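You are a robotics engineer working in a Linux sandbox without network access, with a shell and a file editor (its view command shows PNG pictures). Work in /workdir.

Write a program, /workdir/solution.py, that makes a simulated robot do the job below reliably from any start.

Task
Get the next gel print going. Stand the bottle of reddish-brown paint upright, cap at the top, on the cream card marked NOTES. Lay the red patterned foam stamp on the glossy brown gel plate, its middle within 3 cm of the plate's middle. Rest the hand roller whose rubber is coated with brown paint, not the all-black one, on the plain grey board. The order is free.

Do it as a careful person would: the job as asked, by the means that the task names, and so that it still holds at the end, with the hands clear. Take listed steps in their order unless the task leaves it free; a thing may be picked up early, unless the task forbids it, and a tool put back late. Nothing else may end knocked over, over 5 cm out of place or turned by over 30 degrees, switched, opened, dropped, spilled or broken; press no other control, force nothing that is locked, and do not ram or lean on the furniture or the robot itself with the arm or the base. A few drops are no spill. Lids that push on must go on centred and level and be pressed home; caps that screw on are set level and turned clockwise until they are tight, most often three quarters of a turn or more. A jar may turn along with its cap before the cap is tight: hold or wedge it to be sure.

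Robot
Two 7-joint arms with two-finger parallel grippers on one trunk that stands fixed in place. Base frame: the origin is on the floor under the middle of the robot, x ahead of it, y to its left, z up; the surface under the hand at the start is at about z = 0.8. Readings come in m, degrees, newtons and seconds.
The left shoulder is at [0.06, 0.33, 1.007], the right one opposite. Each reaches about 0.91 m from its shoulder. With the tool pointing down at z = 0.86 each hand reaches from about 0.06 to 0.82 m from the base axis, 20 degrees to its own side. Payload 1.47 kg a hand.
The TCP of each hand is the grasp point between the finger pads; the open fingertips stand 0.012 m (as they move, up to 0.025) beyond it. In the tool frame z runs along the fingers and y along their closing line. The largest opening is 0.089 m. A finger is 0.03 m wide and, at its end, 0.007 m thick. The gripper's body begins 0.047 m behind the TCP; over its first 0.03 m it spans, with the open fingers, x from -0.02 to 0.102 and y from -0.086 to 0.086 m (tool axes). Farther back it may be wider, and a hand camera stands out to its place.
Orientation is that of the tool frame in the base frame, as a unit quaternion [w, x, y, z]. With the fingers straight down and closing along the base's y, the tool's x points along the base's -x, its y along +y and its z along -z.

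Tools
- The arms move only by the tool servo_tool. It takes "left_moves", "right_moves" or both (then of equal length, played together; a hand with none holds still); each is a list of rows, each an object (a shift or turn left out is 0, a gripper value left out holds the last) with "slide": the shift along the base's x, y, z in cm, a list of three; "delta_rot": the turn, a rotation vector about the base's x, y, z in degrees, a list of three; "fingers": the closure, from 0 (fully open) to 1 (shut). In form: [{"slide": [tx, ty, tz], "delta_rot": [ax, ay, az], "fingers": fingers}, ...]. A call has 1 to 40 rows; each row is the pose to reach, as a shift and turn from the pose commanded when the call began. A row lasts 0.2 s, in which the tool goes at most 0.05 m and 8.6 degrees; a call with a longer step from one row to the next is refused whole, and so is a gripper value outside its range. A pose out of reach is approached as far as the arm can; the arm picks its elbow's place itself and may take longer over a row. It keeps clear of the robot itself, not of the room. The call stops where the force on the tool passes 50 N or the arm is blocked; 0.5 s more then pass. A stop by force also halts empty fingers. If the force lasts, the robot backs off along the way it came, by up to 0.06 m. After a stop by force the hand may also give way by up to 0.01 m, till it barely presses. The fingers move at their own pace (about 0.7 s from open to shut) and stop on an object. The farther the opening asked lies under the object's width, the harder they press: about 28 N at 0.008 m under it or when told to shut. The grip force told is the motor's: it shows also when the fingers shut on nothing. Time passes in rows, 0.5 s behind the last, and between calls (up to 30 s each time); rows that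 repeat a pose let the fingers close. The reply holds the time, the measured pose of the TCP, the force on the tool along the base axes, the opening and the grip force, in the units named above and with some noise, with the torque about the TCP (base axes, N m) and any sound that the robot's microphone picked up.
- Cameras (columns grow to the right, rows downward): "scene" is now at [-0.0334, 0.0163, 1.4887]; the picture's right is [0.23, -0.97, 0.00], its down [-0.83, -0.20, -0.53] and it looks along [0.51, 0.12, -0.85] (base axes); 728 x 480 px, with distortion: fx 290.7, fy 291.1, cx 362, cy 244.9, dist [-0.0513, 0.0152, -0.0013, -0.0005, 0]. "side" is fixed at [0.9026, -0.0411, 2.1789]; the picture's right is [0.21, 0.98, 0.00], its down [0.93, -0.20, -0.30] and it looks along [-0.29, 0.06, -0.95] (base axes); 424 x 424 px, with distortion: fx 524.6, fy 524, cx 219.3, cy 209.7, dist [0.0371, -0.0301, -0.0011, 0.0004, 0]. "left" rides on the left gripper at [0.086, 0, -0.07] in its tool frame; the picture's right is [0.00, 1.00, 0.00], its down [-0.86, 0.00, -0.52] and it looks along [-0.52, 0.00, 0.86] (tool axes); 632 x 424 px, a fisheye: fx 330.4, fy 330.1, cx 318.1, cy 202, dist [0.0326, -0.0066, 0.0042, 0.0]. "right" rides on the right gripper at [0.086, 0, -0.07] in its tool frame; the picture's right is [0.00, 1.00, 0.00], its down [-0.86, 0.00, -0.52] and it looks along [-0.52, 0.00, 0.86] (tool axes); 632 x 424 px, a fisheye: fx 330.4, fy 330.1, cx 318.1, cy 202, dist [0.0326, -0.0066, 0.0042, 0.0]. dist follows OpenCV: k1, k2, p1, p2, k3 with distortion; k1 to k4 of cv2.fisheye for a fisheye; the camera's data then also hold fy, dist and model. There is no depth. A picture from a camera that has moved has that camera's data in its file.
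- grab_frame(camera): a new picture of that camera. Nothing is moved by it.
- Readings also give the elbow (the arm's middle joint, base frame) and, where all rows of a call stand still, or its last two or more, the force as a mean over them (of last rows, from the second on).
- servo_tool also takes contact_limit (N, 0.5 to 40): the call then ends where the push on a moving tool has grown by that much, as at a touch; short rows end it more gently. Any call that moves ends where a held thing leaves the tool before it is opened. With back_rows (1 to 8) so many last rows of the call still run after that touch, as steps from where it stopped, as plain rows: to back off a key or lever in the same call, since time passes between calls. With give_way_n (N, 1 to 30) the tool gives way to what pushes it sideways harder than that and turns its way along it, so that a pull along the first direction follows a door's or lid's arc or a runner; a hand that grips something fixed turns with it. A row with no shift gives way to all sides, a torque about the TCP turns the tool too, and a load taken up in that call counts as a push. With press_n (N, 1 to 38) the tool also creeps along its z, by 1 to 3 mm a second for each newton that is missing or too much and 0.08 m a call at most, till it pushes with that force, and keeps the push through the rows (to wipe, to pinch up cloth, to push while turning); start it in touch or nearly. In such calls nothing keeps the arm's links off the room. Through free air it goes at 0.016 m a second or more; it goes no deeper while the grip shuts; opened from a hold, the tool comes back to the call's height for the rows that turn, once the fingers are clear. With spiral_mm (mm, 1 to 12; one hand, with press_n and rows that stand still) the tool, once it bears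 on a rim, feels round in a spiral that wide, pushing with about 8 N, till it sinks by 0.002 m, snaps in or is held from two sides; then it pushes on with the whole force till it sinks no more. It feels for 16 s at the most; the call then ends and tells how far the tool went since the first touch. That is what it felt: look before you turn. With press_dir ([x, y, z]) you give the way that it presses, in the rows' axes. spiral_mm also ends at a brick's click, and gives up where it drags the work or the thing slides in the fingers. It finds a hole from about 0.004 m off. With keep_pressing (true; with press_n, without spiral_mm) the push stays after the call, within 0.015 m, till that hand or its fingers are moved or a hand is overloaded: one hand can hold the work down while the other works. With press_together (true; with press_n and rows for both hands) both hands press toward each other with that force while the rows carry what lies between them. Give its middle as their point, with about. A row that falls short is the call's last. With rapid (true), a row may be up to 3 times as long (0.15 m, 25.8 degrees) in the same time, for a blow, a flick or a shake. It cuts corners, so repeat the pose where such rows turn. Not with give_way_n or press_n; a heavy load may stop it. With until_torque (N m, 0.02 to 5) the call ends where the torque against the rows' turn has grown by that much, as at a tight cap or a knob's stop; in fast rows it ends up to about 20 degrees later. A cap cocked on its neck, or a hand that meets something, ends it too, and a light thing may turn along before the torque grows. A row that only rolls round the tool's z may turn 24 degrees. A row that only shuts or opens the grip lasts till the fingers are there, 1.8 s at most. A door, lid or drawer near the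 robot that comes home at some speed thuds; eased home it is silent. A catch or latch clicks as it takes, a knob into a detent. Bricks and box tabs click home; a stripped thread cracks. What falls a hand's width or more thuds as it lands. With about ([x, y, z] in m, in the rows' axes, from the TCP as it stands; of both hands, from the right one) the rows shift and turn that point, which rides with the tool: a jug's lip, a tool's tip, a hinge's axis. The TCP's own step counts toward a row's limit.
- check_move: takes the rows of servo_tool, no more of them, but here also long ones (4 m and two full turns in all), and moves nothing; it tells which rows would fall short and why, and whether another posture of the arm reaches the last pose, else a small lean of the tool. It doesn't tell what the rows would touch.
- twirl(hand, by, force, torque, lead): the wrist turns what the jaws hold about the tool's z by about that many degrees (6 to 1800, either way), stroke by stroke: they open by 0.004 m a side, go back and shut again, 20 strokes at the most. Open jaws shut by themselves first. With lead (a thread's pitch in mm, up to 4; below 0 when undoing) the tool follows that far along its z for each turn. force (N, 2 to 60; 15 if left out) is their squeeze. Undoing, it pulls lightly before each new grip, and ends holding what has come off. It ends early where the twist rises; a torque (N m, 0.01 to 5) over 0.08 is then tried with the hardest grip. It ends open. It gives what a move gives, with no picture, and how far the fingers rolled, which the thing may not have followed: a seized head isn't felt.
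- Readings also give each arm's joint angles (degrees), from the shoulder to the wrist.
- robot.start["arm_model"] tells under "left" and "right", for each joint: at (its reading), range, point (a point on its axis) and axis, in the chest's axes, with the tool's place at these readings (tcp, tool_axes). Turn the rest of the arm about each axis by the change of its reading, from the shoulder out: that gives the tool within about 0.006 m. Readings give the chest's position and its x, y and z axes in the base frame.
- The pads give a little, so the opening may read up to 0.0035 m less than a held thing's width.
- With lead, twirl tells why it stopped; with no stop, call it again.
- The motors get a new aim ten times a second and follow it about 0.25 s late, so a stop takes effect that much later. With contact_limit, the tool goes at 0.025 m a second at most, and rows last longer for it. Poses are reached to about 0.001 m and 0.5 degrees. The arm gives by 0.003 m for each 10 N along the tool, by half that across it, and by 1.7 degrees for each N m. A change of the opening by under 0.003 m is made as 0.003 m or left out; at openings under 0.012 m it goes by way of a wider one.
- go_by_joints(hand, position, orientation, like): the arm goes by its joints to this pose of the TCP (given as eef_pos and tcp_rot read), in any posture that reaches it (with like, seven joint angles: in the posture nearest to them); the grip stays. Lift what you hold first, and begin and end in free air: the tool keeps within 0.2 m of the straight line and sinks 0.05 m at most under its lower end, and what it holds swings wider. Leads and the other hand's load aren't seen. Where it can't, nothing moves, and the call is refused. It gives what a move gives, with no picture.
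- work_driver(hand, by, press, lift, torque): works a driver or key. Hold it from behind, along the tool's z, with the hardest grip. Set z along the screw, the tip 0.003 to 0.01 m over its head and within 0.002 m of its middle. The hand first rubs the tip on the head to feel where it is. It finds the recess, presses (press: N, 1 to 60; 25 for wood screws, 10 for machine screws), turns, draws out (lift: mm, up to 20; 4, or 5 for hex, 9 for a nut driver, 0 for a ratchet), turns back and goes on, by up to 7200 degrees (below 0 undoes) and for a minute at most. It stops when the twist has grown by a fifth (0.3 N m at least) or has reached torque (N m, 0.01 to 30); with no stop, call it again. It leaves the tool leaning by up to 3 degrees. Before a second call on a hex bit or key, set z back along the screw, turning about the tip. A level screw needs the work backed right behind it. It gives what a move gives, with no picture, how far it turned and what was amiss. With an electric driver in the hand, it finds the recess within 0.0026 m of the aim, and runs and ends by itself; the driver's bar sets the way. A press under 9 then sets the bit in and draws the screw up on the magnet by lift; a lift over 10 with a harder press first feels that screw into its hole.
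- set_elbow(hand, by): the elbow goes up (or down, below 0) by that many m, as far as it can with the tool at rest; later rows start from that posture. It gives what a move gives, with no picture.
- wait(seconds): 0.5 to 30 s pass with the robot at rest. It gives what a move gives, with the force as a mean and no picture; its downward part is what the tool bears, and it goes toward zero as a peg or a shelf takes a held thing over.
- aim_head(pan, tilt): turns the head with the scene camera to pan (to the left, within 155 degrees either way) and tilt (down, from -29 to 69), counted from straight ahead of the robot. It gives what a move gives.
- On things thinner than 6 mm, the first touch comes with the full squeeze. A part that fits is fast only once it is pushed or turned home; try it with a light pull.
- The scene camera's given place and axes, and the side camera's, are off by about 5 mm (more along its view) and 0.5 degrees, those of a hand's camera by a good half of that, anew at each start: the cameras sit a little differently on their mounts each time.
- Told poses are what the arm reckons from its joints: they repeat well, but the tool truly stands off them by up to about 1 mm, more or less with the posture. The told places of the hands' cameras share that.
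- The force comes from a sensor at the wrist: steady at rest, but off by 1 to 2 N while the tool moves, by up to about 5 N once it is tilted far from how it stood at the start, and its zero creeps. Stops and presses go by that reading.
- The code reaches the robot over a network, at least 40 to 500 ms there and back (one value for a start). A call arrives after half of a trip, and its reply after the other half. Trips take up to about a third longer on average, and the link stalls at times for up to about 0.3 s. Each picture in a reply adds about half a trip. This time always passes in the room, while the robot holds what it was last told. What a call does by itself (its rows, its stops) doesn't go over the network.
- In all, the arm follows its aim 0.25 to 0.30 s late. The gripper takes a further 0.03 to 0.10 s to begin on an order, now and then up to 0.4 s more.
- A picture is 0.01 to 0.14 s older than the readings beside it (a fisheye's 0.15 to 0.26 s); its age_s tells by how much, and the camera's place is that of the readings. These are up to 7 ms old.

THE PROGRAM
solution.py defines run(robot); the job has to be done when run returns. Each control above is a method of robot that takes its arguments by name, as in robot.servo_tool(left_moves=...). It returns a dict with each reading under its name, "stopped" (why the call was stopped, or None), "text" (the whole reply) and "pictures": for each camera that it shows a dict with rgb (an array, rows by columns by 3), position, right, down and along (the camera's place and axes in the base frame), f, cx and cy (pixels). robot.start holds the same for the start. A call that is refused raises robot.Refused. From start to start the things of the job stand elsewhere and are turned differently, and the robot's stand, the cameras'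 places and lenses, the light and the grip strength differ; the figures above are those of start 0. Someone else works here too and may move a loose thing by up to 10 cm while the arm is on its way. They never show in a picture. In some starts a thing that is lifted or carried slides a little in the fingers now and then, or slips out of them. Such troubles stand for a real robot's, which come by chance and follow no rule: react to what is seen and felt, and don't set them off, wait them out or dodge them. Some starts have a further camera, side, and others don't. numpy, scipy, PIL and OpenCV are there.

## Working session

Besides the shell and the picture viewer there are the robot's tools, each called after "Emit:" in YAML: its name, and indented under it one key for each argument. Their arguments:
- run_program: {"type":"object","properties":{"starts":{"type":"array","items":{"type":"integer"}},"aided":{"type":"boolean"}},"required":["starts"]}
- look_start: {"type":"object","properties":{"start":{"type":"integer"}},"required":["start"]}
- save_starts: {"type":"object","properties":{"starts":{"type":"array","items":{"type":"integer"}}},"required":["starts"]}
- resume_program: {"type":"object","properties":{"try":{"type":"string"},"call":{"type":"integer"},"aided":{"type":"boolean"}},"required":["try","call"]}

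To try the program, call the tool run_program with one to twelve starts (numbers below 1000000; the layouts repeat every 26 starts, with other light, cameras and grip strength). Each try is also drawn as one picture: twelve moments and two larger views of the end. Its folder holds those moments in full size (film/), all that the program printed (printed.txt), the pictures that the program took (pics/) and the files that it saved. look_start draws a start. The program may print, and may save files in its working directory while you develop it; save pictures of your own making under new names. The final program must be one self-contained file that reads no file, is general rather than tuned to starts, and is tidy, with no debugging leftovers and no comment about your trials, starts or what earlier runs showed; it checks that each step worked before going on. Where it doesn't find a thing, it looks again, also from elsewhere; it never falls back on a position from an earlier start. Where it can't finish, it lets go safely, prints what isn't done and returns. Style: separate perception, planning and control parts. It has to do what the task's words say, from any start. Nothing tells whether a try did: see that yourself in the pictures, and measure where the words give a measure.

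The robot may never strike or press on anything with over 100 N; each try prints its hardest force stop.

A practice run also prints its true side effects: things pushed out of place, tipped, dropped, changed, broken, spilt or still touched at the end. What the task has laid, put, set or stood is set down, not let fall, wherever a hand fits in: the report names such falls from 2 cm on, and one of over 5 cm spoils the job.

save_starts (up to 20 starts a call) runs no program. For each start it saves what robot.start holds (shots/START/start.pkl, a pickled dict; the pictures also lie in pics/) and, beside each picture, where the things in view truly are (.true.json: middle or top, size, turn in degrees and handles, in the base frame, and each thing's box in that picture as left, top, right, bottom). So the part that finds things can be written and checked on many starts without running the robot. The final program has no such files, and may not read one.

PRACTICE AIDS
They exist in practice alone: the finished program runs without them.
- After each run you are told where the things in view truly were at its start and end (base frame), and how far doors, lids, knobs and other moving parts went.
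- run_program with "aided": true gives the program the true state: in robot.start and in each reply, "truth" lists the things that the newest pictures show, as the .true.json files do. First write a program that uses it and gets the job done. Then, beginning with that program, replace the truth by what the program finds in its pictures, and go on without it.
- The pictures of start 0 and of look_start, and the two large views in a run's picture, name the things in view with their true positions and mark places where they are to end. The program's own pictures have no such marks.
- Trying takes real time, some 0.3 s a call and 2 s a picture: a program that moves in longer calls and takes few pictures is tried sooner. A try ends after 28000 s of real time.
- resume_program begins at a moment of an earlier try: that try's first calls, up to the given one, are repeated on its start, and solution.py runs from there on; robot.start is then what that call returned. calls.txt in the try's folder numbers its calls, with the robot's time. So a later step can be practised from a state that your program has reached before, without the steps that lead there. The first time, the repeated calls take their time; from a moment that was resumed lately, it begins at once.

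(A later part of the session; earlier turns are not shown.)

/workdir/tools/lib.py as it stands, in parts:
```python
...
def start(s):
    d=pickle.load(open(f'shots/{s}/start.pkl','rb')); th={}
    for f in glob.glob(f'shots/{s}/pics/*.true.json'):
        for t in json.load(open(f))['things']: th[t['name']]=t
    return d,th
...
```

```bash
cd /workdir && cat dev/base.py dev/e4.py; for f in tools/*; do echo "== $f"; [ -f $f ] && cat $f; done
```

```text
import pickle, math
import numpy as np, cv2
from scipy.spatial.transform import Rotation as Rot

def q2R(q): return Rot.from_quat([q[1],q[2],q[3],q[0]]).as_matrix()
def R2q(R):
    x,y,z,w=Rot.from_matrix(R).as_quat(); return [w,x,y,z]
def rv(axis,deg): 
    a=np.array(axis,float); return Rot.from_rotvec(a/np.linalg.norm(a)*np.radians(deg)).as_matrix()
DOWN=np.array([[-1.,0,0],[0,1,0],[0,0,-1]])
def down(yaw): return rv([0,0,1],yaw)@DOWN
class Dev:
    def __init__(s,robot):
        s.r=robot; s.last=robot.start; s.n=0; s.cmd={h:s.pose(h) for h in('left','right')}
    def pose(s,h): return np.array(s.last[h+'_eef_pos']),q2R(s.last[h+'_tcp_rot'])
    def rows(s,h,way,step=0.04,turn=7,fingers=None,hold=0):
        p0,R0=s.cmd[h]; p,R=p0,R0; rows=[]
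        for (pn,Rn) in way:
            pn=np.array(pn,float)
            d=Rot.from_matrix(Rn@R.T).as_rotvec()
            n=max(1,math.ceil(np.linalg.norm(pn-p)/step),math.ceil(np.degrees(np.linalg.norm(d))/turn))
            for k in range(1,n+1):
                pk=p+(pn-p)*k/n; Rk=Rot.from_rotvec(d*k/n).as_matrix()@R
                row={'slide':list(map(float,(pk-p0)*100)),'delta_rot':list(map(float,np.degrees(Rot.from_matrix(Rk@R0.T).as_rotvec())))}
                if fingers is not None: row['fingers']=fingers
                rows.append(row)
            p,R=pn,Rn
        return rows+[rows[-1]]*hold
    def go(s,h,way,step=0.04,turn=7,fingers=None,hold=0,**kw):
        rows=s.rows(h,way,step,turn,fingers,hold)
        s.last=s.r.servo_tool(**{h+'_moves':rows},**kw)
        s.cmd[h]=s.pose(h) if s.last['stopped'] else (np.array(way[-1][0],float),way[-1][1])
        s.show(h,np.array(way[-1][0]),way[-1][1]); return s.last
    def grip(s,h,f,n=1):
        s.last=s.r.servo_tool(**{h+'_moves':[{'fingers':f}]*n}); s.show(h)
    def show(s,h,p=None,R=None):
        l=s.last
        print(h,'t',l['clock'],l[h+'_eef_pos'],'' if p is None else ('err',np.round((s.pose(h)[0]-p)*1000,1).tolist(),np.round(np.degrees(Rot.from_matrix(s.pose(h)[1]@R.T).as_rotvec()),1).tolist()),'q',l[h+'_joint angles'],'F',l[h+'_ft_force'],'T',l[h+'_wrist_torque'],'w',l[h+'_grip_width'],l[h+'_finger_force'],'stop',l['stopped'])
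    def snap(s,cam,name=None):
        r=s.r.grab_frame(camera=cam); s.n+=1
        pickle.dump(r,open(f'snap_{s.n:02d}_{cam}.pkl','wb'))
        s.truth={t['name']:t for t in r.get('truth',[])} if isinstance(r.get('truth'),list) else r.get('truth')
        return r

    def true(s,name):
        for t in s.last['truth']:
            if t['name']==name: return t
CAM=np.array([0.086,0,-0.07]); AL=np.array([-0.518,0,0.855])
SH={'left':np.array([0.06,0.33,1.007]),'right':np.array([0.06,-0.33,1.007])}
def tipz(w): return 0.012+math.sqrt(0.055**2-(0.0355-(0.0889-w)/2)**2)-0.042
def yaw_for(h,p,yaw):
    az=math.degrees(math.atan2(p[1]-SH[h][1],p[0]-SH[h][0]))
    lo=az+5 if h=='left' else az-185
    return (yaw-lo)%180+lo
def yawof(R): return math.degrees(math.atan2(-R[1,0],-R[0,0]))
def look_pose(k,z,R):
    al=R@AL
    return np.array([k[0],k[1],0.8])-al*z/-al[2]-R@CAM
def run(robot):
    d=Dev(robot); Y={'left':0,'right':0}
    def T(n): return d.true(n)
    def rel(h,n,tag):
        t=T(n); p,R=d.pose(h)
        if t: print('   REL',tag,n[:14],np.round(R.T@(np.array(t['centre'])-p)*1000,0),t['yaw'],t['tilt'],t['centre'])
    def goy(h,p,yaw,**kw):
        p0=d.cmd[h][0]; y0=Y[h]
        d.go(h,[(p0+(p-p0)*f,down(y0+(yaw-y0)*f)) for f in (1/3,2/3,1)],**kw); Y[h]=yaw
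    def snap(c):
        r=d.snap(c); d.last=dict(d.last,truth=r['truth'])
    goy('left',np.array([0.22,0.62,1.08]),70); goy('right',np.array([0.22,-0.62,1.08]),-70)
    d.last=robot.aim_head(pan=0,tilt=52); print(list(d.last['pictures']))
    snap('scene'); snap('left'); snap('right'); snap('scene')
    # stamp
    h='left'; t=T('damask foam stamp'); c=np.array(t['centre']); yaw=yaw_for(h,c,t['yaw']-90)
    goy(h,c+[0,0,0.14],yaw); snap(h); t=T('damask foam stamp'); c=np.array(t['centre']); yaw=yaw_for(h,c,t['yaw']-90)
    goy(h,c+[0,0,0.14],yaw); goy(h,c+[0,0,0.025],yaw); snap(h)
    for k in range(4):
        t=T('damask foam stamp'); c=np.array(t['centre']); yaw=yaw_for(h,c,t['yaw']-90); R=down(yaw)
        goy(h,c+[0,0,0.025]+R[:,1]*[0,0.0008,-0.0008,0.0015][k],yaw)
        p=d.cmd[h][0].copy(); p[2]=0.8145
        d.go(h,[(p,R)],step=0.002,contact_limit=3,hold=2)
        if not d.last['stopped']: break
        goy(h,c+[0,0,0.025],yaw); snap(h)
    d.last=robot.servo_tool(left_moves=[{'slide':[0,0,0.1*k],'fingers':0.04*k} for k in (1,2,3,4,4,4)]); d.show(h)
    p=p+[0,0,0.004]; d.cmd[h]=(p,R)
    goy(h,p+[0,0,0.035],yaw,step=0.02); snap(h); rel(h,'damask foam stamp','lift')
    snap('scene'); g=np.array(T('gel printing plate')['centre']); g[2]=p[2]+0.035
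    goy(h,g,yaw,step=0.03); snap(h); rel(h,'damask foam stamp','carried')
    d.go(h,[(g-[0,0,0.035],R)],step=0.003,contact_limit=3); d.grip(h,0)
    goy(h,g+[0,0,0.2],yaw); snap(h)
    goy('left',np.array([0.22,0.62,1.08]),70); snap('scene')
    # roller
    h='right'
    for k in range(2):
        t=T('sienna brayer'); c=np.array(t['centre']); a=math.radians(t['yaw']+90); u=np.array([math.cos(a),math.sin(a),0])
        g=c+u*0.008; g[2]=0.8+0.003+tipz(0.02); yaw=yaw_for(h,g,t['yaw']+90)
        goy(h,g+[0,0,0.14],yaw); snap(h)
    goy(h,g+[0,0,0.04],yaw,fingers=0.4); snap(h)
    d.go(h,[(g,down(yaw))],step=0.004,contact_limit=5); d.grip(h,1)
    goy(h,g+[0,0,0.07],yaw,step=0.02); snap(h); rel(h,'sienna brayer','lift'); snap('scene')
    b=T('greyboard cover'); bc=np.array(b['centre']); y2=yaw_for(h,bc,b['yaw']+90); bc[2]=g[2]+0.07
    goy(h,bc,y2,step=0.03); snap(h); rel(h,'sienna brayer','carried')
    goy(h,bc-[0,0,0.055],y2,step=0.02)
    d.go(h,[(bc-[0,0,0.08],down(y2))],step=0.003,contact_limit=3); d.grip(h,0.4)
    goy(h,bc+[0,0,0.1],y2); snap(h)
    goy('right',np.array([0.22,-0.62,1.08]),-70,fingers=0); snap('scene')
    # bottle
    h='left'; A=28
    k=np.array(T('chipboard journal card')['centre'])
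    R=rv([0,0,1],-10)@rv([0,1,0],-10)@down(0); d.go(h,[(look_pose(k,0.32,R),R)]); snap(h); snap('scene')
    t=T('burnt sienna paint bottle'); c=np.array(t['centre'])
    R=down(0); d.go(h,[(look_pose(c,0.3,R),R)]); snap(h)
    for i in range(2):
        t=T('burnt sienna paint bottle'); c=np.array(t['centre']); u=np.array(T('burnt sienna paint bottle lid')['centre'])-c; u[2]=0; u/=np.linalg.norm(u)
        R=rv([0,0,1],math.degrees(math.atan2(-u[1],-u[0])))@rv([0,1,0],-A)@down(0)
        g=c+u*0.018-R[:,2]*0.004
        d.go(h,[(g-R[:,2]*0.1+[0,0,0.03],R)]); snap(h)
    d.go(h,[(g-R[:,2]*0.05,R)]); snap(h)
    d.go(h,[(g,R)],step=0.005,contact_limit=6); d.grip(h,1); snap(h); rel(h,'burnt sienna paint bottle','grip')
    d.go(h,[(g+[0,0,0.09],R)],step=0.025); snap(h); rel(h,'burnt sienna paint bottle','lift')
    az=math.degrees(math.atan2(k[1]-SH[h][1],k[0]-SH[h][0]))
    R2=rv([0,0,1],az)@rv([0,1,0],-(90-A))@down(180)
    Rm=rv([0,0,1],az/2)@rv([0,1,0],-45)@down(90)
    k[2]=0.802+0.0855+0.002; f=np.array([math.cos(math.radians(az)),math.sin(math.radians(az)),0])
    m=k-f*0.14+[0,0,0.04]
    d.go(h,[((g+[0,0,0.1]+m)/2,Rm),(m,R2)]); snap(h); rel(h,'burnt sienna paint bottle','turned')
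    Ro=rv([0,0,1],40)@rv([0,1,0],-20)@down(0)
    goy('right',np.array([0.42,-0.40,1.03]),0)
    d.go('right',[(look_pose(k-f*0.05,0.24,Ro),Ro)]); snap('right'); snap('scene')
    d.go(h,[(k+[0,0,0.02],R2)],step=0.03); snap(h); snap('right'); rel(h,'burnt sienna paint bottle','over')
    d.go(h,[(k-[0,0,0.015],R2)],step=0.003,contact_limit=3); rel(h,'burnt sienna paint bottle','down'); d.grip(h,0)
    p=d.cmd[h][0]; d.go(h,[(p-R2[:,2]*0.12,R2)],step=0.02); snap(h); snap('right'); snap('scene')
    rel(h,'burnt sienna paint bottle','end')
== tools/col.py
import sys; sys.path.insert(0,'tools')
from lib import *
np.set_printoptions(precision=2,suppress=True,linewidth=200)
def lc(px):
    px=px.reshape(-1,3).astype(float)+2; m=np.median(np.stack([np.log(px[:,0]/px[:,1]),np.log(px[:,2]/px[:,1]),px[:,1]],1),0); return m
A={}
for s in range(26):
    d,th=start(s)
    pl=np.array(th['gel printing plate']['centre'])
    for cam in('scene','left','right'):
        p=d['pictures'][cam]; o={}
        def add(n,c,yaw,size,z):
            im,uv=patch(p,c,yaw,size,0.002,z); h,w=p['rgb'].shape[:2]
            if uv.min()>0 and uv[...,0].max()<w and uv[...,1].max()<(h if cam=='scene' else 250): o[n]=lc(im)
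        add('wood',pl+[0,0.2 if cam!='right' else -0.3,0],0,(0.16,0.16 if cam!='right' else 0.3),0.8)
        add('plate',pl,0,(0.15,0.15),0.809)
        t=th['damask foam stamp']; add('stamp',t['centre'],t['yaw'],(0.07,0.1),0.808)
        t=th['greyboard cover']; add('board',t['centre'],t['yaw'],(0.1,0.14),0.802)
        t=th['burnt sienna paint bottle']; add('bottle',np.array(t['centre'])+[0.01,0,0],0,(0.06,0.04),0.845)
        t=th['sienna brayer']; add('rubber',th['sienna brayer roller']['centre'],t['yaw'],(0.08,0.016),0.822)
        for n,v in o.items():
            A.setdefault((cam=='scene',n),[]).append(v)
for k in sorted(A):
    a=np.array(A[k]); print(k,len(a),'min',a.min(0),'p10',np.percentile(a,10,0),'med',np.median(a,0),'p90',np.percentile(a,90,0),'max',a.max(0))
== tools/ev.py
import sys,time; sys.path.insert(0,'tools')
from lib import *
exec(open('src/a_head.py').read()+open('src/b_perc.py').read())
NAMES={'stamp':'damask foam stamp','plate':'gel printing plate','board':'greyboard cover','card':'chipboard journal card','roller':'sienna brayer','bottle':'burnt sienna paint bottle'}
def tool_of(p):
    if p['model']!='fisheye': return None
    r,d,a=[np.array(p[k]) for k in('right','down','along')]; t=math.radians(31.2)
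    x=-math.cos(t)*d-math.sin(t)*a; z=-math.sin(t)*d+math.cos(t)*a
    R=np.column_stack([x,r,z]); return Pose(p['position']-R@HAND_CAMERA,R)
def truepose(name,th):
    t=th.get(NAMES[name])
    if not t: return None
    c=np.array(t['centre']); y=t['yaw']
    if name in('stamp','board'): return c,y+90
    if name=='plate': return c,y+90
    if name=='card': return c,y
    if name=='roller': return c+0.007*heading_vector(y+90),y+90
    l=th.get('burnt sienna paint bottle lid')
    if l is None: return c,None
    u=unit(np.array(l['centre'])-c); return c+0.0045*u,bearing(u) if abs(u[2])<0.7 else None
def draw(im,view,s,col):
    for part in s.model.parts:
        pts,_=outline_points(part,s.pose,view.eye)
        for q in view.project(s.pose.apply(pts)): cv2.circle(im,(int(round(q[0])),int(round(q[1]))),0,col,-1)
def err(s,th):
    tp=truepose(s.model.name,th)
    if tp is None: return None
    e=(s.pose.at-tp[0])[:2]*1000
    return e, 0 if tp[1] is None or not s.model.period else wrap(s.pose.heading-tp[1],s.model.period)
== tools/ev1.py
exec(open('tools/ev.py').read())
cam=sys.argv[1]; models=[globals()[m] for m in sys.argv[2].split(',')]
for s in range(26):
    d,th=start(s); p=d['pictures'][cam]; v=View(p,tool_of(p)); out=f'{s:2d}'
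    for m in models:
        t=time.time(); r=find_card(v,(0.5,1.0,-0.25,0.35)) if m is CARD else find_shape(v,m,WORK_AREA)
        if r is None: out+=f' | {m.name} none'; continue
        e,a=err(r,th); out+=f' | {m.name[:2]} q{r.quality:.2f} {e[0]:4.0f} {e[1]:4.0f} {a:5.1f}'
    print(out, f'{time.time()-t:.1f}s')
== tools/ev2.py
exec(open('tools/ev.py').read())
for s in range(26):
    d,th=start(s); out=f'{s:2d}'
    for cam in('scene','left','right','side'):
        p=d['pictures'][cam]; v=View(p,tool_of(p))
        t=time.time(); r=find_card(v,(0.5,1.05,-0.25,0.45))
        if r is None: out+=f' | none'; continue
        e,a=err(r,th); out+=f' | {cam[:2]} q{r.quality:.2f} {e[0]:4.0f} {e[1]:4.0f} {a:6.1f}'
    print(out, f'{time.time()-t:.1f}s')
== tools/lib.py
import pickle,json,glob,os,math
import numpy as np,cv2
def proj(p,P):
    X=(np.asarray(P,float)-p['position'])@np.array([p['right'],p['down'],p['along']]).T
    x,y,z=X[...,0],X[...,1],X[...,2]; k=p['dist']
    if p['model']=='fisheye':
        r=np.hypot(x,y)+1e-12; t=np.arctan2(r,z); t2=t*t
        s=t*(1+t2*(k[0]+t2*(k[1]+t2*(k[2]+t2*k[3]))))/r; u,v=x*s,y*s
    else:
        a,b=x/z,y/z; r2=a*a+b*b; s=1+r2*(k[0]+r2*(k[1]+r2*k[4]))
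        u=a*s+2*k[2]*a*b+k[3]*(r2+2*a*a); v=b*s+k[2]*(r2+2*b*b)+2*k[3]*a*b
    return np.stack([u*p['f']+p['cx'],v*p['fy']+p['cy']],-1)
def patch(p,c,yaw,size,res,z=None):
    a=math.radians(yaw); u=np.array([math.cos(a),math.sin(a),0]); v=np.array([-u[1],u[0],0])
    s=np.arange(-size[0]/2,size[0]/2+1e-9,res); t=-np.arange(-size[1]/2,size[1]/2+1e-9,res)
    c=np.array(c,float)
    if z is not None: c[2]=z
    uv=proj(p,c+s[None,:,None]*u+t[:,None,None]*v).astype(np.float32)
    return cv2.remap(p['rgb'],uv[...,0],uv[...,1],cv2.INTER_CUBIC),uv
def start(s):
    d=pickle.load(open(f'shots/{s}/start.pkl','rb')); th={}
    for f in glob.glob(f'shots/{s}/pics/*.true.json'):
        for t in json.load(open(f))['things']: th[t['name']]=t
    return d,th
def snap(f):
    d=pickle.load(open(f,'rb')); return list(d['pictures'].values())[0],{t['name']:t for t in d.get('truth',[])}
== tools/mont.py
import pickle,sys,cv2,numpy as np
cam=sys.argv[1]; ss=[int(x) for x in sys.argv[3:]]; nc=int(sys.argv[2])
ims=[]
for s in ss:
    d=pickle.load(open(f'shots/{s}/start.pkl','rb'))
    if cam in d['pictures']:
        im=d['pictures'][cam]['rgb'][:,:,::-1].copy()
        cv2.putText(im,str(s),(5,25),0,1,(0,255,0),2); ims.append(im)
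h=max(i.shape[0] for i in ims); w=max(i.shape[1] for i in ims)
nr=-(-len(ims)//nc)
M=np.zeros((h*nr,w*nc,3),np.uint8)
for k,im in enumerate(ims): M[k//nc*h:k//nc*h+im.shape[0],k%nc*w:k%nc*w+im.shape[1]]=im
cv2.imwrite(f'view/m_{cam}.png',M)
== tools/pr.sh
#!/bin/bash
sed -e 's/stop stopped in row/STOP/; s/stop None//; s/(.err., //' $1/printed.txt | cut -c1-${2:-200}
== tools/summ.py
import pickle,json,sys,glob,os
import numpy as np
for s in sorted(int(x) for x in os.listdir('shots')):
    d=pickle.load(open(f'shots/{s}/start.pkl','rb'))
    th={}
    for f in glob.glob(f'shots/{s}/pics/*.true.json'):
        for t in json.load(open(f))['things']: th[t['name']]=t
    print('==',s,list(d['pictures']),d['left_eef_pos'],d['right_eef_pos'],d['head pan, tilt'],d['chest position'],d['chest axes'][0], d['pictures']['scene']['rgb'].shape, d['pictures']['left']['rgb'].shape)
    for n in sorted(th):
        t=th[n]
        if 'page' in n and 'top' not in n: continue
        if 'face' in n or 'roller' in n: continue
        print('   ',n[:28].ljust(28),t.get('centre'),t.get('size'),t.get('yaw'),t.get('tilt'))
== tools/tile.py
import sys,cv2,numpy as np,os,pickle
nc=int(sys.argv[1]); sc=float(sys.argv[2]); fs=sys.argv[3:]
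ims=[]
for f in fs:
    if f.endswith('.pkl'):
        d=pickle.load(open(f,'rb')); p=list(d['pictures'].values())[0] if 'pictures' in d else d
        im=p['rgb'][:,:,::-1].copy()
    else: im=cv2.imread(f)
    im=cv2.resize(im,None,fx=sc,fy=sc,interpolation=cv2.INTER_AREA if sc<1 else cv2.INTER_CUBIC)
    cv2.putText(im,'/'.join(f.split('/')[-3:]).replace('/pics','').replace('runs/','')[-40:],(5,15),0,0.5,(0,255,0),1); ims.append(im)
h=max(i.shape[0] for i in ims); w=max(i.shape[1] for i in ims)
nr=-(-len(ims)//nc)
M=np.zeros((h*nr,w*nc,3),np.uint8)
for k,im in enumerate(ims): M[k//nc*h:k//nc*h+im.shape[0],k%nc*w:k%nc*w+im.shape[1]]=im
cv2.imwrite('view/t.png',M)
== tools/vis.py
exec(open('tools/ev.py').read())
# usage: vis.py file:MODEL[:crop] ...
rows=[]
for a in sys.argv[1:]:
    f,mn,*rest=a.split(':'); m=globals()[mn]
    if f.endswith('.pkl'): p,th=snap(f)
    else:
        s,cam=f.split('/'); d,th=start(int(s)); p=d['pictures'][cam]
    v=View(p,tool_of(p)); r=find_card(v,(0.5,1.0,-0.25,0.35)) if m is CARD else find_shape(v,m,WORK_AREA)
    print(a,r and round(r.quality,2),r and np.round(r.pose.at,4),r and round(r.pose.heading,1),r and err(r,th))
    im=p['rgb'].copy(); mp=(np.stack([v.maps['brown']+v.maps['red'],v.maps['grey']+v.maps['red'],v.maps['black']],-1).clip(0,1)*255*(0.4+0.6*v.maps['open'][...,None])).astype(np.uint8)
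    if r:
        q=np.concatenate([v.project(r.pose.apply(pt.corners())) for pt in m.parts]); c=(q.min(0)+q.max(0))/2; h=max((q.max(0)-q.min(0)).max()*0.62,20)
    else: c=np.array([316,212]); h=316
    S=300; k=S/(2*h); A=np.array([[k,0,S/2-k*c[0]],[0,k,S/2-k*c[1]]])
    im,mp=[cv2.warpAffine(i,A,(S,S),flags=cv2.INTER_CUBIC) for i in(im,mp)]
    if r:
        for part in m.parts:
            for q in v.project(r.pose.apply(outline_points(part,r.pose,v.eye)[0])):
                q=A@[q[0],q[1],1]
                for i in(im,mp): cv2.circle(i,(int(round(q[0])),int(round(q[1]))),1,(0,255,255),-1)
    rows.append(np.concatenate([im,mp],0))
cv2.imwrite('view/t.png',np.concatenate(rows,1)[...,::-1])
```

```bash
cd /workdir && time python tools/ev1.py scene STAMP,PLATE,BOARD,ROLLER,BOTTLE,UPRIGHT_BOTTLE 2>&1 | cut -c1-190
```

```text
 0 | st q0.97    4    9   0.2 | pl q0.91    8    9   0.1 | bo q0.74    7   11   1.1 | ro q0.94    7    8  -0.1 | bo q0.66   10   11  -0.6 | bo q0.12 -128   -8   0.0 0.0s
 1 | st q0.99   -1   -2   0.2 | pl q0.92    4   -5  -0.2 | bo q0.98    2  -12   0.3 | ro q0.95    3   -8  -0.6 | bo q0.78    6   -9  -2.8 | bo q0.16 -136   21   0.0 0.0s
 2 | st q0.95  -20    1   0.5 | pl q0.59  -13    5   0.5 | bo q0.98  -13    5   1.1 | ro q0.76  -15    5   2.3 | bo q0.45  -13    3  -4.2 | bo q0.00 -155   28   0.0 0.0s
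 3 | st q0.96   -2   -6  -0.3 | pl q0.74   -2   -6  -0.4 | bo q0.98   -7   -4  -0.1 | ro q0.80   -8   -2   0.0 | bo q0.59  -12   -6  -3.7 | bo q0.09  -31  250   0.0 0.0s
 4 | st q0.97    4    3  -0.2 | pl q0.92    8    1   0.2 | bo q0.89    8   -2   0.8 | ro q0.97    8   -1   0.6 | bo q0.85   10    1   1.1 | bo q0.00  472  759   0.0 0.0s
 5 | st q0.99   -1   -1  -0.3 | pl q0.92   -1   -2  -0.7 | bo q0.92   -4   -3  -0.8 | ro q0.93   -4   -2   0.3 | bo q0.79   -2   -1   1.5 | bo q0.03   23   -5   0.0 0.0s
 6 | st q0.93    1   -0   1.1 | pl q0.89    4    1   0.4 | bo q0.99    5   -3  -0.4 | ro q0.91    1    0  -0.3 | bo q0.62    6   -1  -3.1 | bo q0.15 -140   21   0.0 0.0s
 7 | st q0.98  -15    4   0.2 | pl q0.89   -9    3   0.2 | bo q1.00   -7    0   0.4 | ro q0.72  -10    2   1.0 | bo q0.80   -9    3  -2.3 | bo q0.00 -136   25   0.0 0.0s
 8 | st q1.00   10    5  -0.1 | pl q0.93   14    4   0.1 | bo q0.94   12   -2  -0.3 | ro q0.96   12    1   0.1 | bo q0.83   16    0  -2.1 | bo q0.00 -156   -7   0.0 0.0s
 9 | st q0.99    6   -5   0.0 | pl q0.91    9   -8  -0.2 | bo q0.99    6  -13  -0.7 | ro q0.93    7   -9  -0.8 | bo q0.80   11  -12  -2.8 | bo q0.17    5  265   0.0 0.0s
10 | st q0.99    5   -4  -0.3 | pl q0.92    7   -4  -0.2 | bo q0.99    6   -5  -0.4 | ro q0.89    4   -3  -0.2 | bo q0.77    6   -6  -3.0 | bo q0.18 -127    8   0.0 0.0s
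11 | st q0.96   -1   -4  -0.6 | pl q0.87    3   -3   0.1 | bo q0.99    4   -7   0.8 | ro q0.89    1   -5   0.4 | bo q0.63    4   -5  -3.6 | bo q0.00  302  697   0.0 0.1s
12 | st q0.93   -9   -9   0.1 | pl q0.70   -5   -0   0.4 | bo q0.94   -1    4  -0.5 | ro q0.96   -5    1  -0.3 | bo q0.71   -4    1  -2.5 | bo q0.28   17    1   0.0 0.0s
13 | st q0.98   -3   -5   0.5 | pl q0.89    0   -2  -0.2 | bo q0.89    2   -2   0.0 | ro q0.96   -1   -1  -0.7 | bo q0.73   -0   -1  -2.6 | bo q0.09 -139   30   0.0 0.0s
14 | st q0.96    0  -13  -0.2 | pl q0.73    2   -8  -0.3 | bo q0.99   -0   -7  -0.0 | ro q0.83   -3   -5  -0.9 | bo q0.63    1   -8  -3.9 | bo q0.10   33  -11   0.0 0.0s
15 | st q0.98   10   -2  -0.0 | pl q0.93   11   -4  -0.5 | bo q0.94    7   -7  -0.7 | ro q0.74    7   -5  -0.6 | bo q0.68   11   -7  -4.0 | bo q0.05 -139   19   0.0 0.0s
16 | st q0.96   -6    2   1.1 | pl q0.87    1    4   0.4 | bo q0.97    6    3   0.5 | ro q0.91    2    3   0.3 | bo q0.72    3    5  -2.3 | bo q0.16   36    4   0.0 0.0s
17 | st q0.96    3   -6  -0.2 | pl q0.69    9   -0   0.3 | bo q0.82    7    2  -0.1 | ro q0.92    7    0  -0.6 | bo q0.68    7   -2  -3.0 | bo q0.00   43  255   0.0 0.0s
18 | st q0.98   -4  -11  -0.1 | pl q0.88   -3  -11  -0.6 | bo q0.83   -7  -12  -0.8 | ro q0.96   -5  -11  -0.1 | bo q0.84   -4  -13  -2.6 | bo q0.04 -141   23   0.0 0.0s
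19 | st q0.97   -6    9   0.7 | pl q0.69   -1   15   0.4 | bo q0.85   -2   25  -0.5 | ro q0.80   -5   18   0.3 | bo q0.54  -15   16   0.6 | bo q0.10  -16  285   0.0 0.0s
20 | st q0.97   -6   -4  -0.6 | pl q0.89   -6   -2  -0.6 | bo q0.97   -8    0  -0.5 | ro q0.98   -8    0  -0.5 | bo q0.83   -8    0   1.7 | bo q0.07   51  521   0.0 0.0s
21 | st q0.98   -3   -7   0.1 | pl q0.90    2   -5   0.0 | bo q1.00    3   -5   0.4 | ro q0.84    1   -4   1.0 | bo q0.61   -3   -4  -2.9 | bo q0.00 -154   29   0.0 0.0s
22 | st q0.97    1    1  -0.2 | pl q0.72    6    5  -0.1 | bo q0.92    5   11  -0.3 | ro q0.90    4    9   0.3 | bo q0.60    4   11  -0.3 | bo q0.03   68  564   0.0 0.0s
23 | st q0.96    4    0   0.6 | pl q0.71    8    4   0.7 | bo q0.95    8    3  -0.7 | ro q0.90    6    2  -0.5 | bo q0.54    8    1  -4.0 | bo q0.23   17   -1   0.0 0.0s
24 | st q0.97    3    3  -0.4 | pl q0.90    7    3  -0.0 | bo q0.97    7    3  -0.4 | ro q0.89    6    3  -0.3 | bo q0.71    7    3  -3.1 | bo q0.00  446  730   0.0 0.0s
25 | st q0.98   -8   -4  -0.0 | pl q0.88   -4   -4  -0.3 | bo q0.93   -4   -9   0.5 | ro q0.96   -5   -5  -0.3 | bo q0.77   -3   -7  -2.8 | bo q0.14 -147   18   0.0 0.0s
real	0m44.727s
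user	0m43.667s
sys	0m0.841s
```

```bash
cd /workdir && ls runs; ls runs/006_start2 | head -60; cat dev/e5.py; python - <<'E'
import pickle
d=pickle.load(open('shots/0/start.pkl','rb'))
print(d.keys())
print(d['arm_model'])
E
```

```text
003_start0
004_start0
005_start0
006_start2
007_start2
008_start0
calls.txt
film
film.png
pics
printed.txt
snap_01_scene.pkl
snap_02_left.pkl
snap_03_right.pkl
snap_04_scene.pkl
snap_05_left.pkl
snap_06_left.pkl
snap_07_left.pkl
snap_08_scene.pkl
snap_09_left.pkl
snap_10_left.pkl
snap_11_scene.pkl
snap_12_right.pkl
snap_13_right.pkl
snap_14_right.pkl
snap_15_right.pkl
snap_16_scene.pkl
snap_17_right.pkl
snap_18_right.pkl
snap_19_scene.pkl
snap_20_left.pkl
snap_21_scene.pkl
snap_22_left.pkl
snap_23_left.pkl
snap_24_left.pkl
snap_25_left.pkl
snap_26_left.pkl
snap_27_left.pkl
snap_28_left.pkl
snap_29_right.pkl
snap_30_scene.pkl
snap_31_left.pkl
snap_32_right.pkl
snap_33_left.pkl
snap_34_right.pkl
snap_35_scene.pkl
solution.py
def tipz(w): return 0.012+math.sqrt(0.055**2-(0.0355-(0.0889-w)/2)**2)-0.042
def run(robot):
    d=Dev(robot); h='left'
    def tr():
        t=d.true('damask foam stamp'); p,R=d.pose(h); print('      rel',np.round(R.T@(np.array(t['centre'])-p)*1000),t['tilt'],t['foot_top_z'])
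    p,R=d.cmd[h]; p=p.copy(); p[2]=0.8146
    d.go(h,[(p,R)])
    for f in (0.16,0.16,0.3,0.3,0.45,1.0):
        p,R=d.cmd[h]; dz=tipz(0.0889*(1-min(f,0.4)))-0.012
        print('---',f,dz)
        d.last=robot.servo_tool(left_moves=[{'slide':[0,0,dz*100*k/4],'fingers':f*k/4} for k in (1,2,3,4,4,4)]); d.show(h); tr()
        p2=p+[0,0,dz]; d.cmd[h]=(p2,R)
        d.go(h,[(p2+[0,0,0.035],R)],step=0.02); tr()
        d.snap(h)
        if not d.last['stopped']:
            d.go(h,[(p2+[0,-0.15,0.035],R),(p2+[0,0,0.035],R)],step=0.03,hold=10); tr()
        if d.last['stopped']:
            return
        else:
            d.go(h,[(p2,R)],step=0.01)
            d.last=robot.servo_tool(left_moves=[{'slide':[0,0,-dz*100*k/4],'fingers':f*(1-k/4)} for k in (1,2,3,4,4,4)]); d.cmd[h]=(p,R)
            robot.wait(seconds=3)
dict_keys(['stopped', 'text', 'clock', 'left_eef_pos', 'left_tcp_rot', 'left_ft_force', 'left_wrist_torque', 'left_grip_width', 'left_finger_force', 'left_joint angles', 'left_elbow', 'right_eef_pos', 'right_tcp_rot', 'right_ft_force', 'right_wrist_torque', 'right_grip_width', 'right_finger_force', 'right_joint angles', 'right_elbow', 'chest position', 'chest axes', 'head pan, tilt', 'pictures', 'arm_model'])
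{'left': {'at': [64.54, -23.12, -41.33, 114.56, -15.28, 83.35, -152.82], 'range': [[-175.0, 175.0], [-116.0, 118.0], [-175.0, 175.0], [-3.0, 181.0], [-175.0, 175.0], [-95.0, 178.0], [-175.0, 175.0]], 'point': [[0.06, 0.33, 0.0], [0.06, 0.33, 0.0], [0.0105, 0.4339, 0.2695], [0.0574, 0.416, 0.285], [0.3765, 0.2738, 0.3202], [0.3765, 0.2738, 0.3202], [0.4443, 0.239, 0.2233]], 'axis': [[0.0, 0.0, -1.0], [0.9029, 0.4298, 0.0], [0.1688, -0.3545, -0.9197], [0.417, 0.8711, -0.2593], [-0.8824, 0.4564, 0.1141], [0.4596, 0.8881, 0.0026], [-0.0027, -0.0015, 1.0]], 'slides': [False, False, False, False, False, False, False], 'tcp': [0.4447, 0.2392, 0.0735], 'tool_axes': [[-1.0, 0.0033, -0.0027], [0.0033, 1.0, 0.0015], [0.0027, 0.0015, -1.0]]}, 'right': {'at': [83.29, -18.74, -50.91, 119.84, -15.15, 72.8, -141.44], 'range': [[-175.0, 175.0], [-116.0, 118.0], [-175.0, 175.0], [-3.0, 181.0], [-175.0, 175.0], [-95.0, 178.0], [-175.0, 175.0]], 'point': [[0.06, -0.33, 0.0], [0.06, -0.33, 0.0], [0.049, -0.4235, 0.2775], [0.0931, -0.3971, 0.2881], [0.3791, -0.1956, 0.2584], [0.3791, -0.1956, 0.2584], [0.4387, -0.1483, 0.1614]], 'axis': [[0.0, 0.0, 1.0], [-0.9932, 0.1168, 0.0], [-0.0375, -0.3191, 0.947], [-0.5404, 0.8036, 0.2494], [0.7478, 0.5946, -0.2954], [-0.6224, 0.7827, -0.0004], [0.0005, 0.0, -1.0]], 'slides': [False, False, False, False, False, False, False], 'tcp': [0.4388, -0.1483, 0.0116], 'tool_axes': [[-1.0, 0.0012, -0.0005], [0.0012, 1.0, 0.0], [0.0005, 0.0, -1.0]]}}
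```

```bash
cd /workdir && R=runs/006_start2; python tools/tile.py 3 0.8 $R/snap_22_left.pkl $R/snap_23_left.pkl $R/snap_26_left.pkl $R/snap_28_left.pkl $R/snap_29_right.pkl $R/snap_31_left.pkl $R/snap_32_right.pkl $R/snap_33_left.pkl $R/snap_35_scene.pkl
```

```text
(no output)
```

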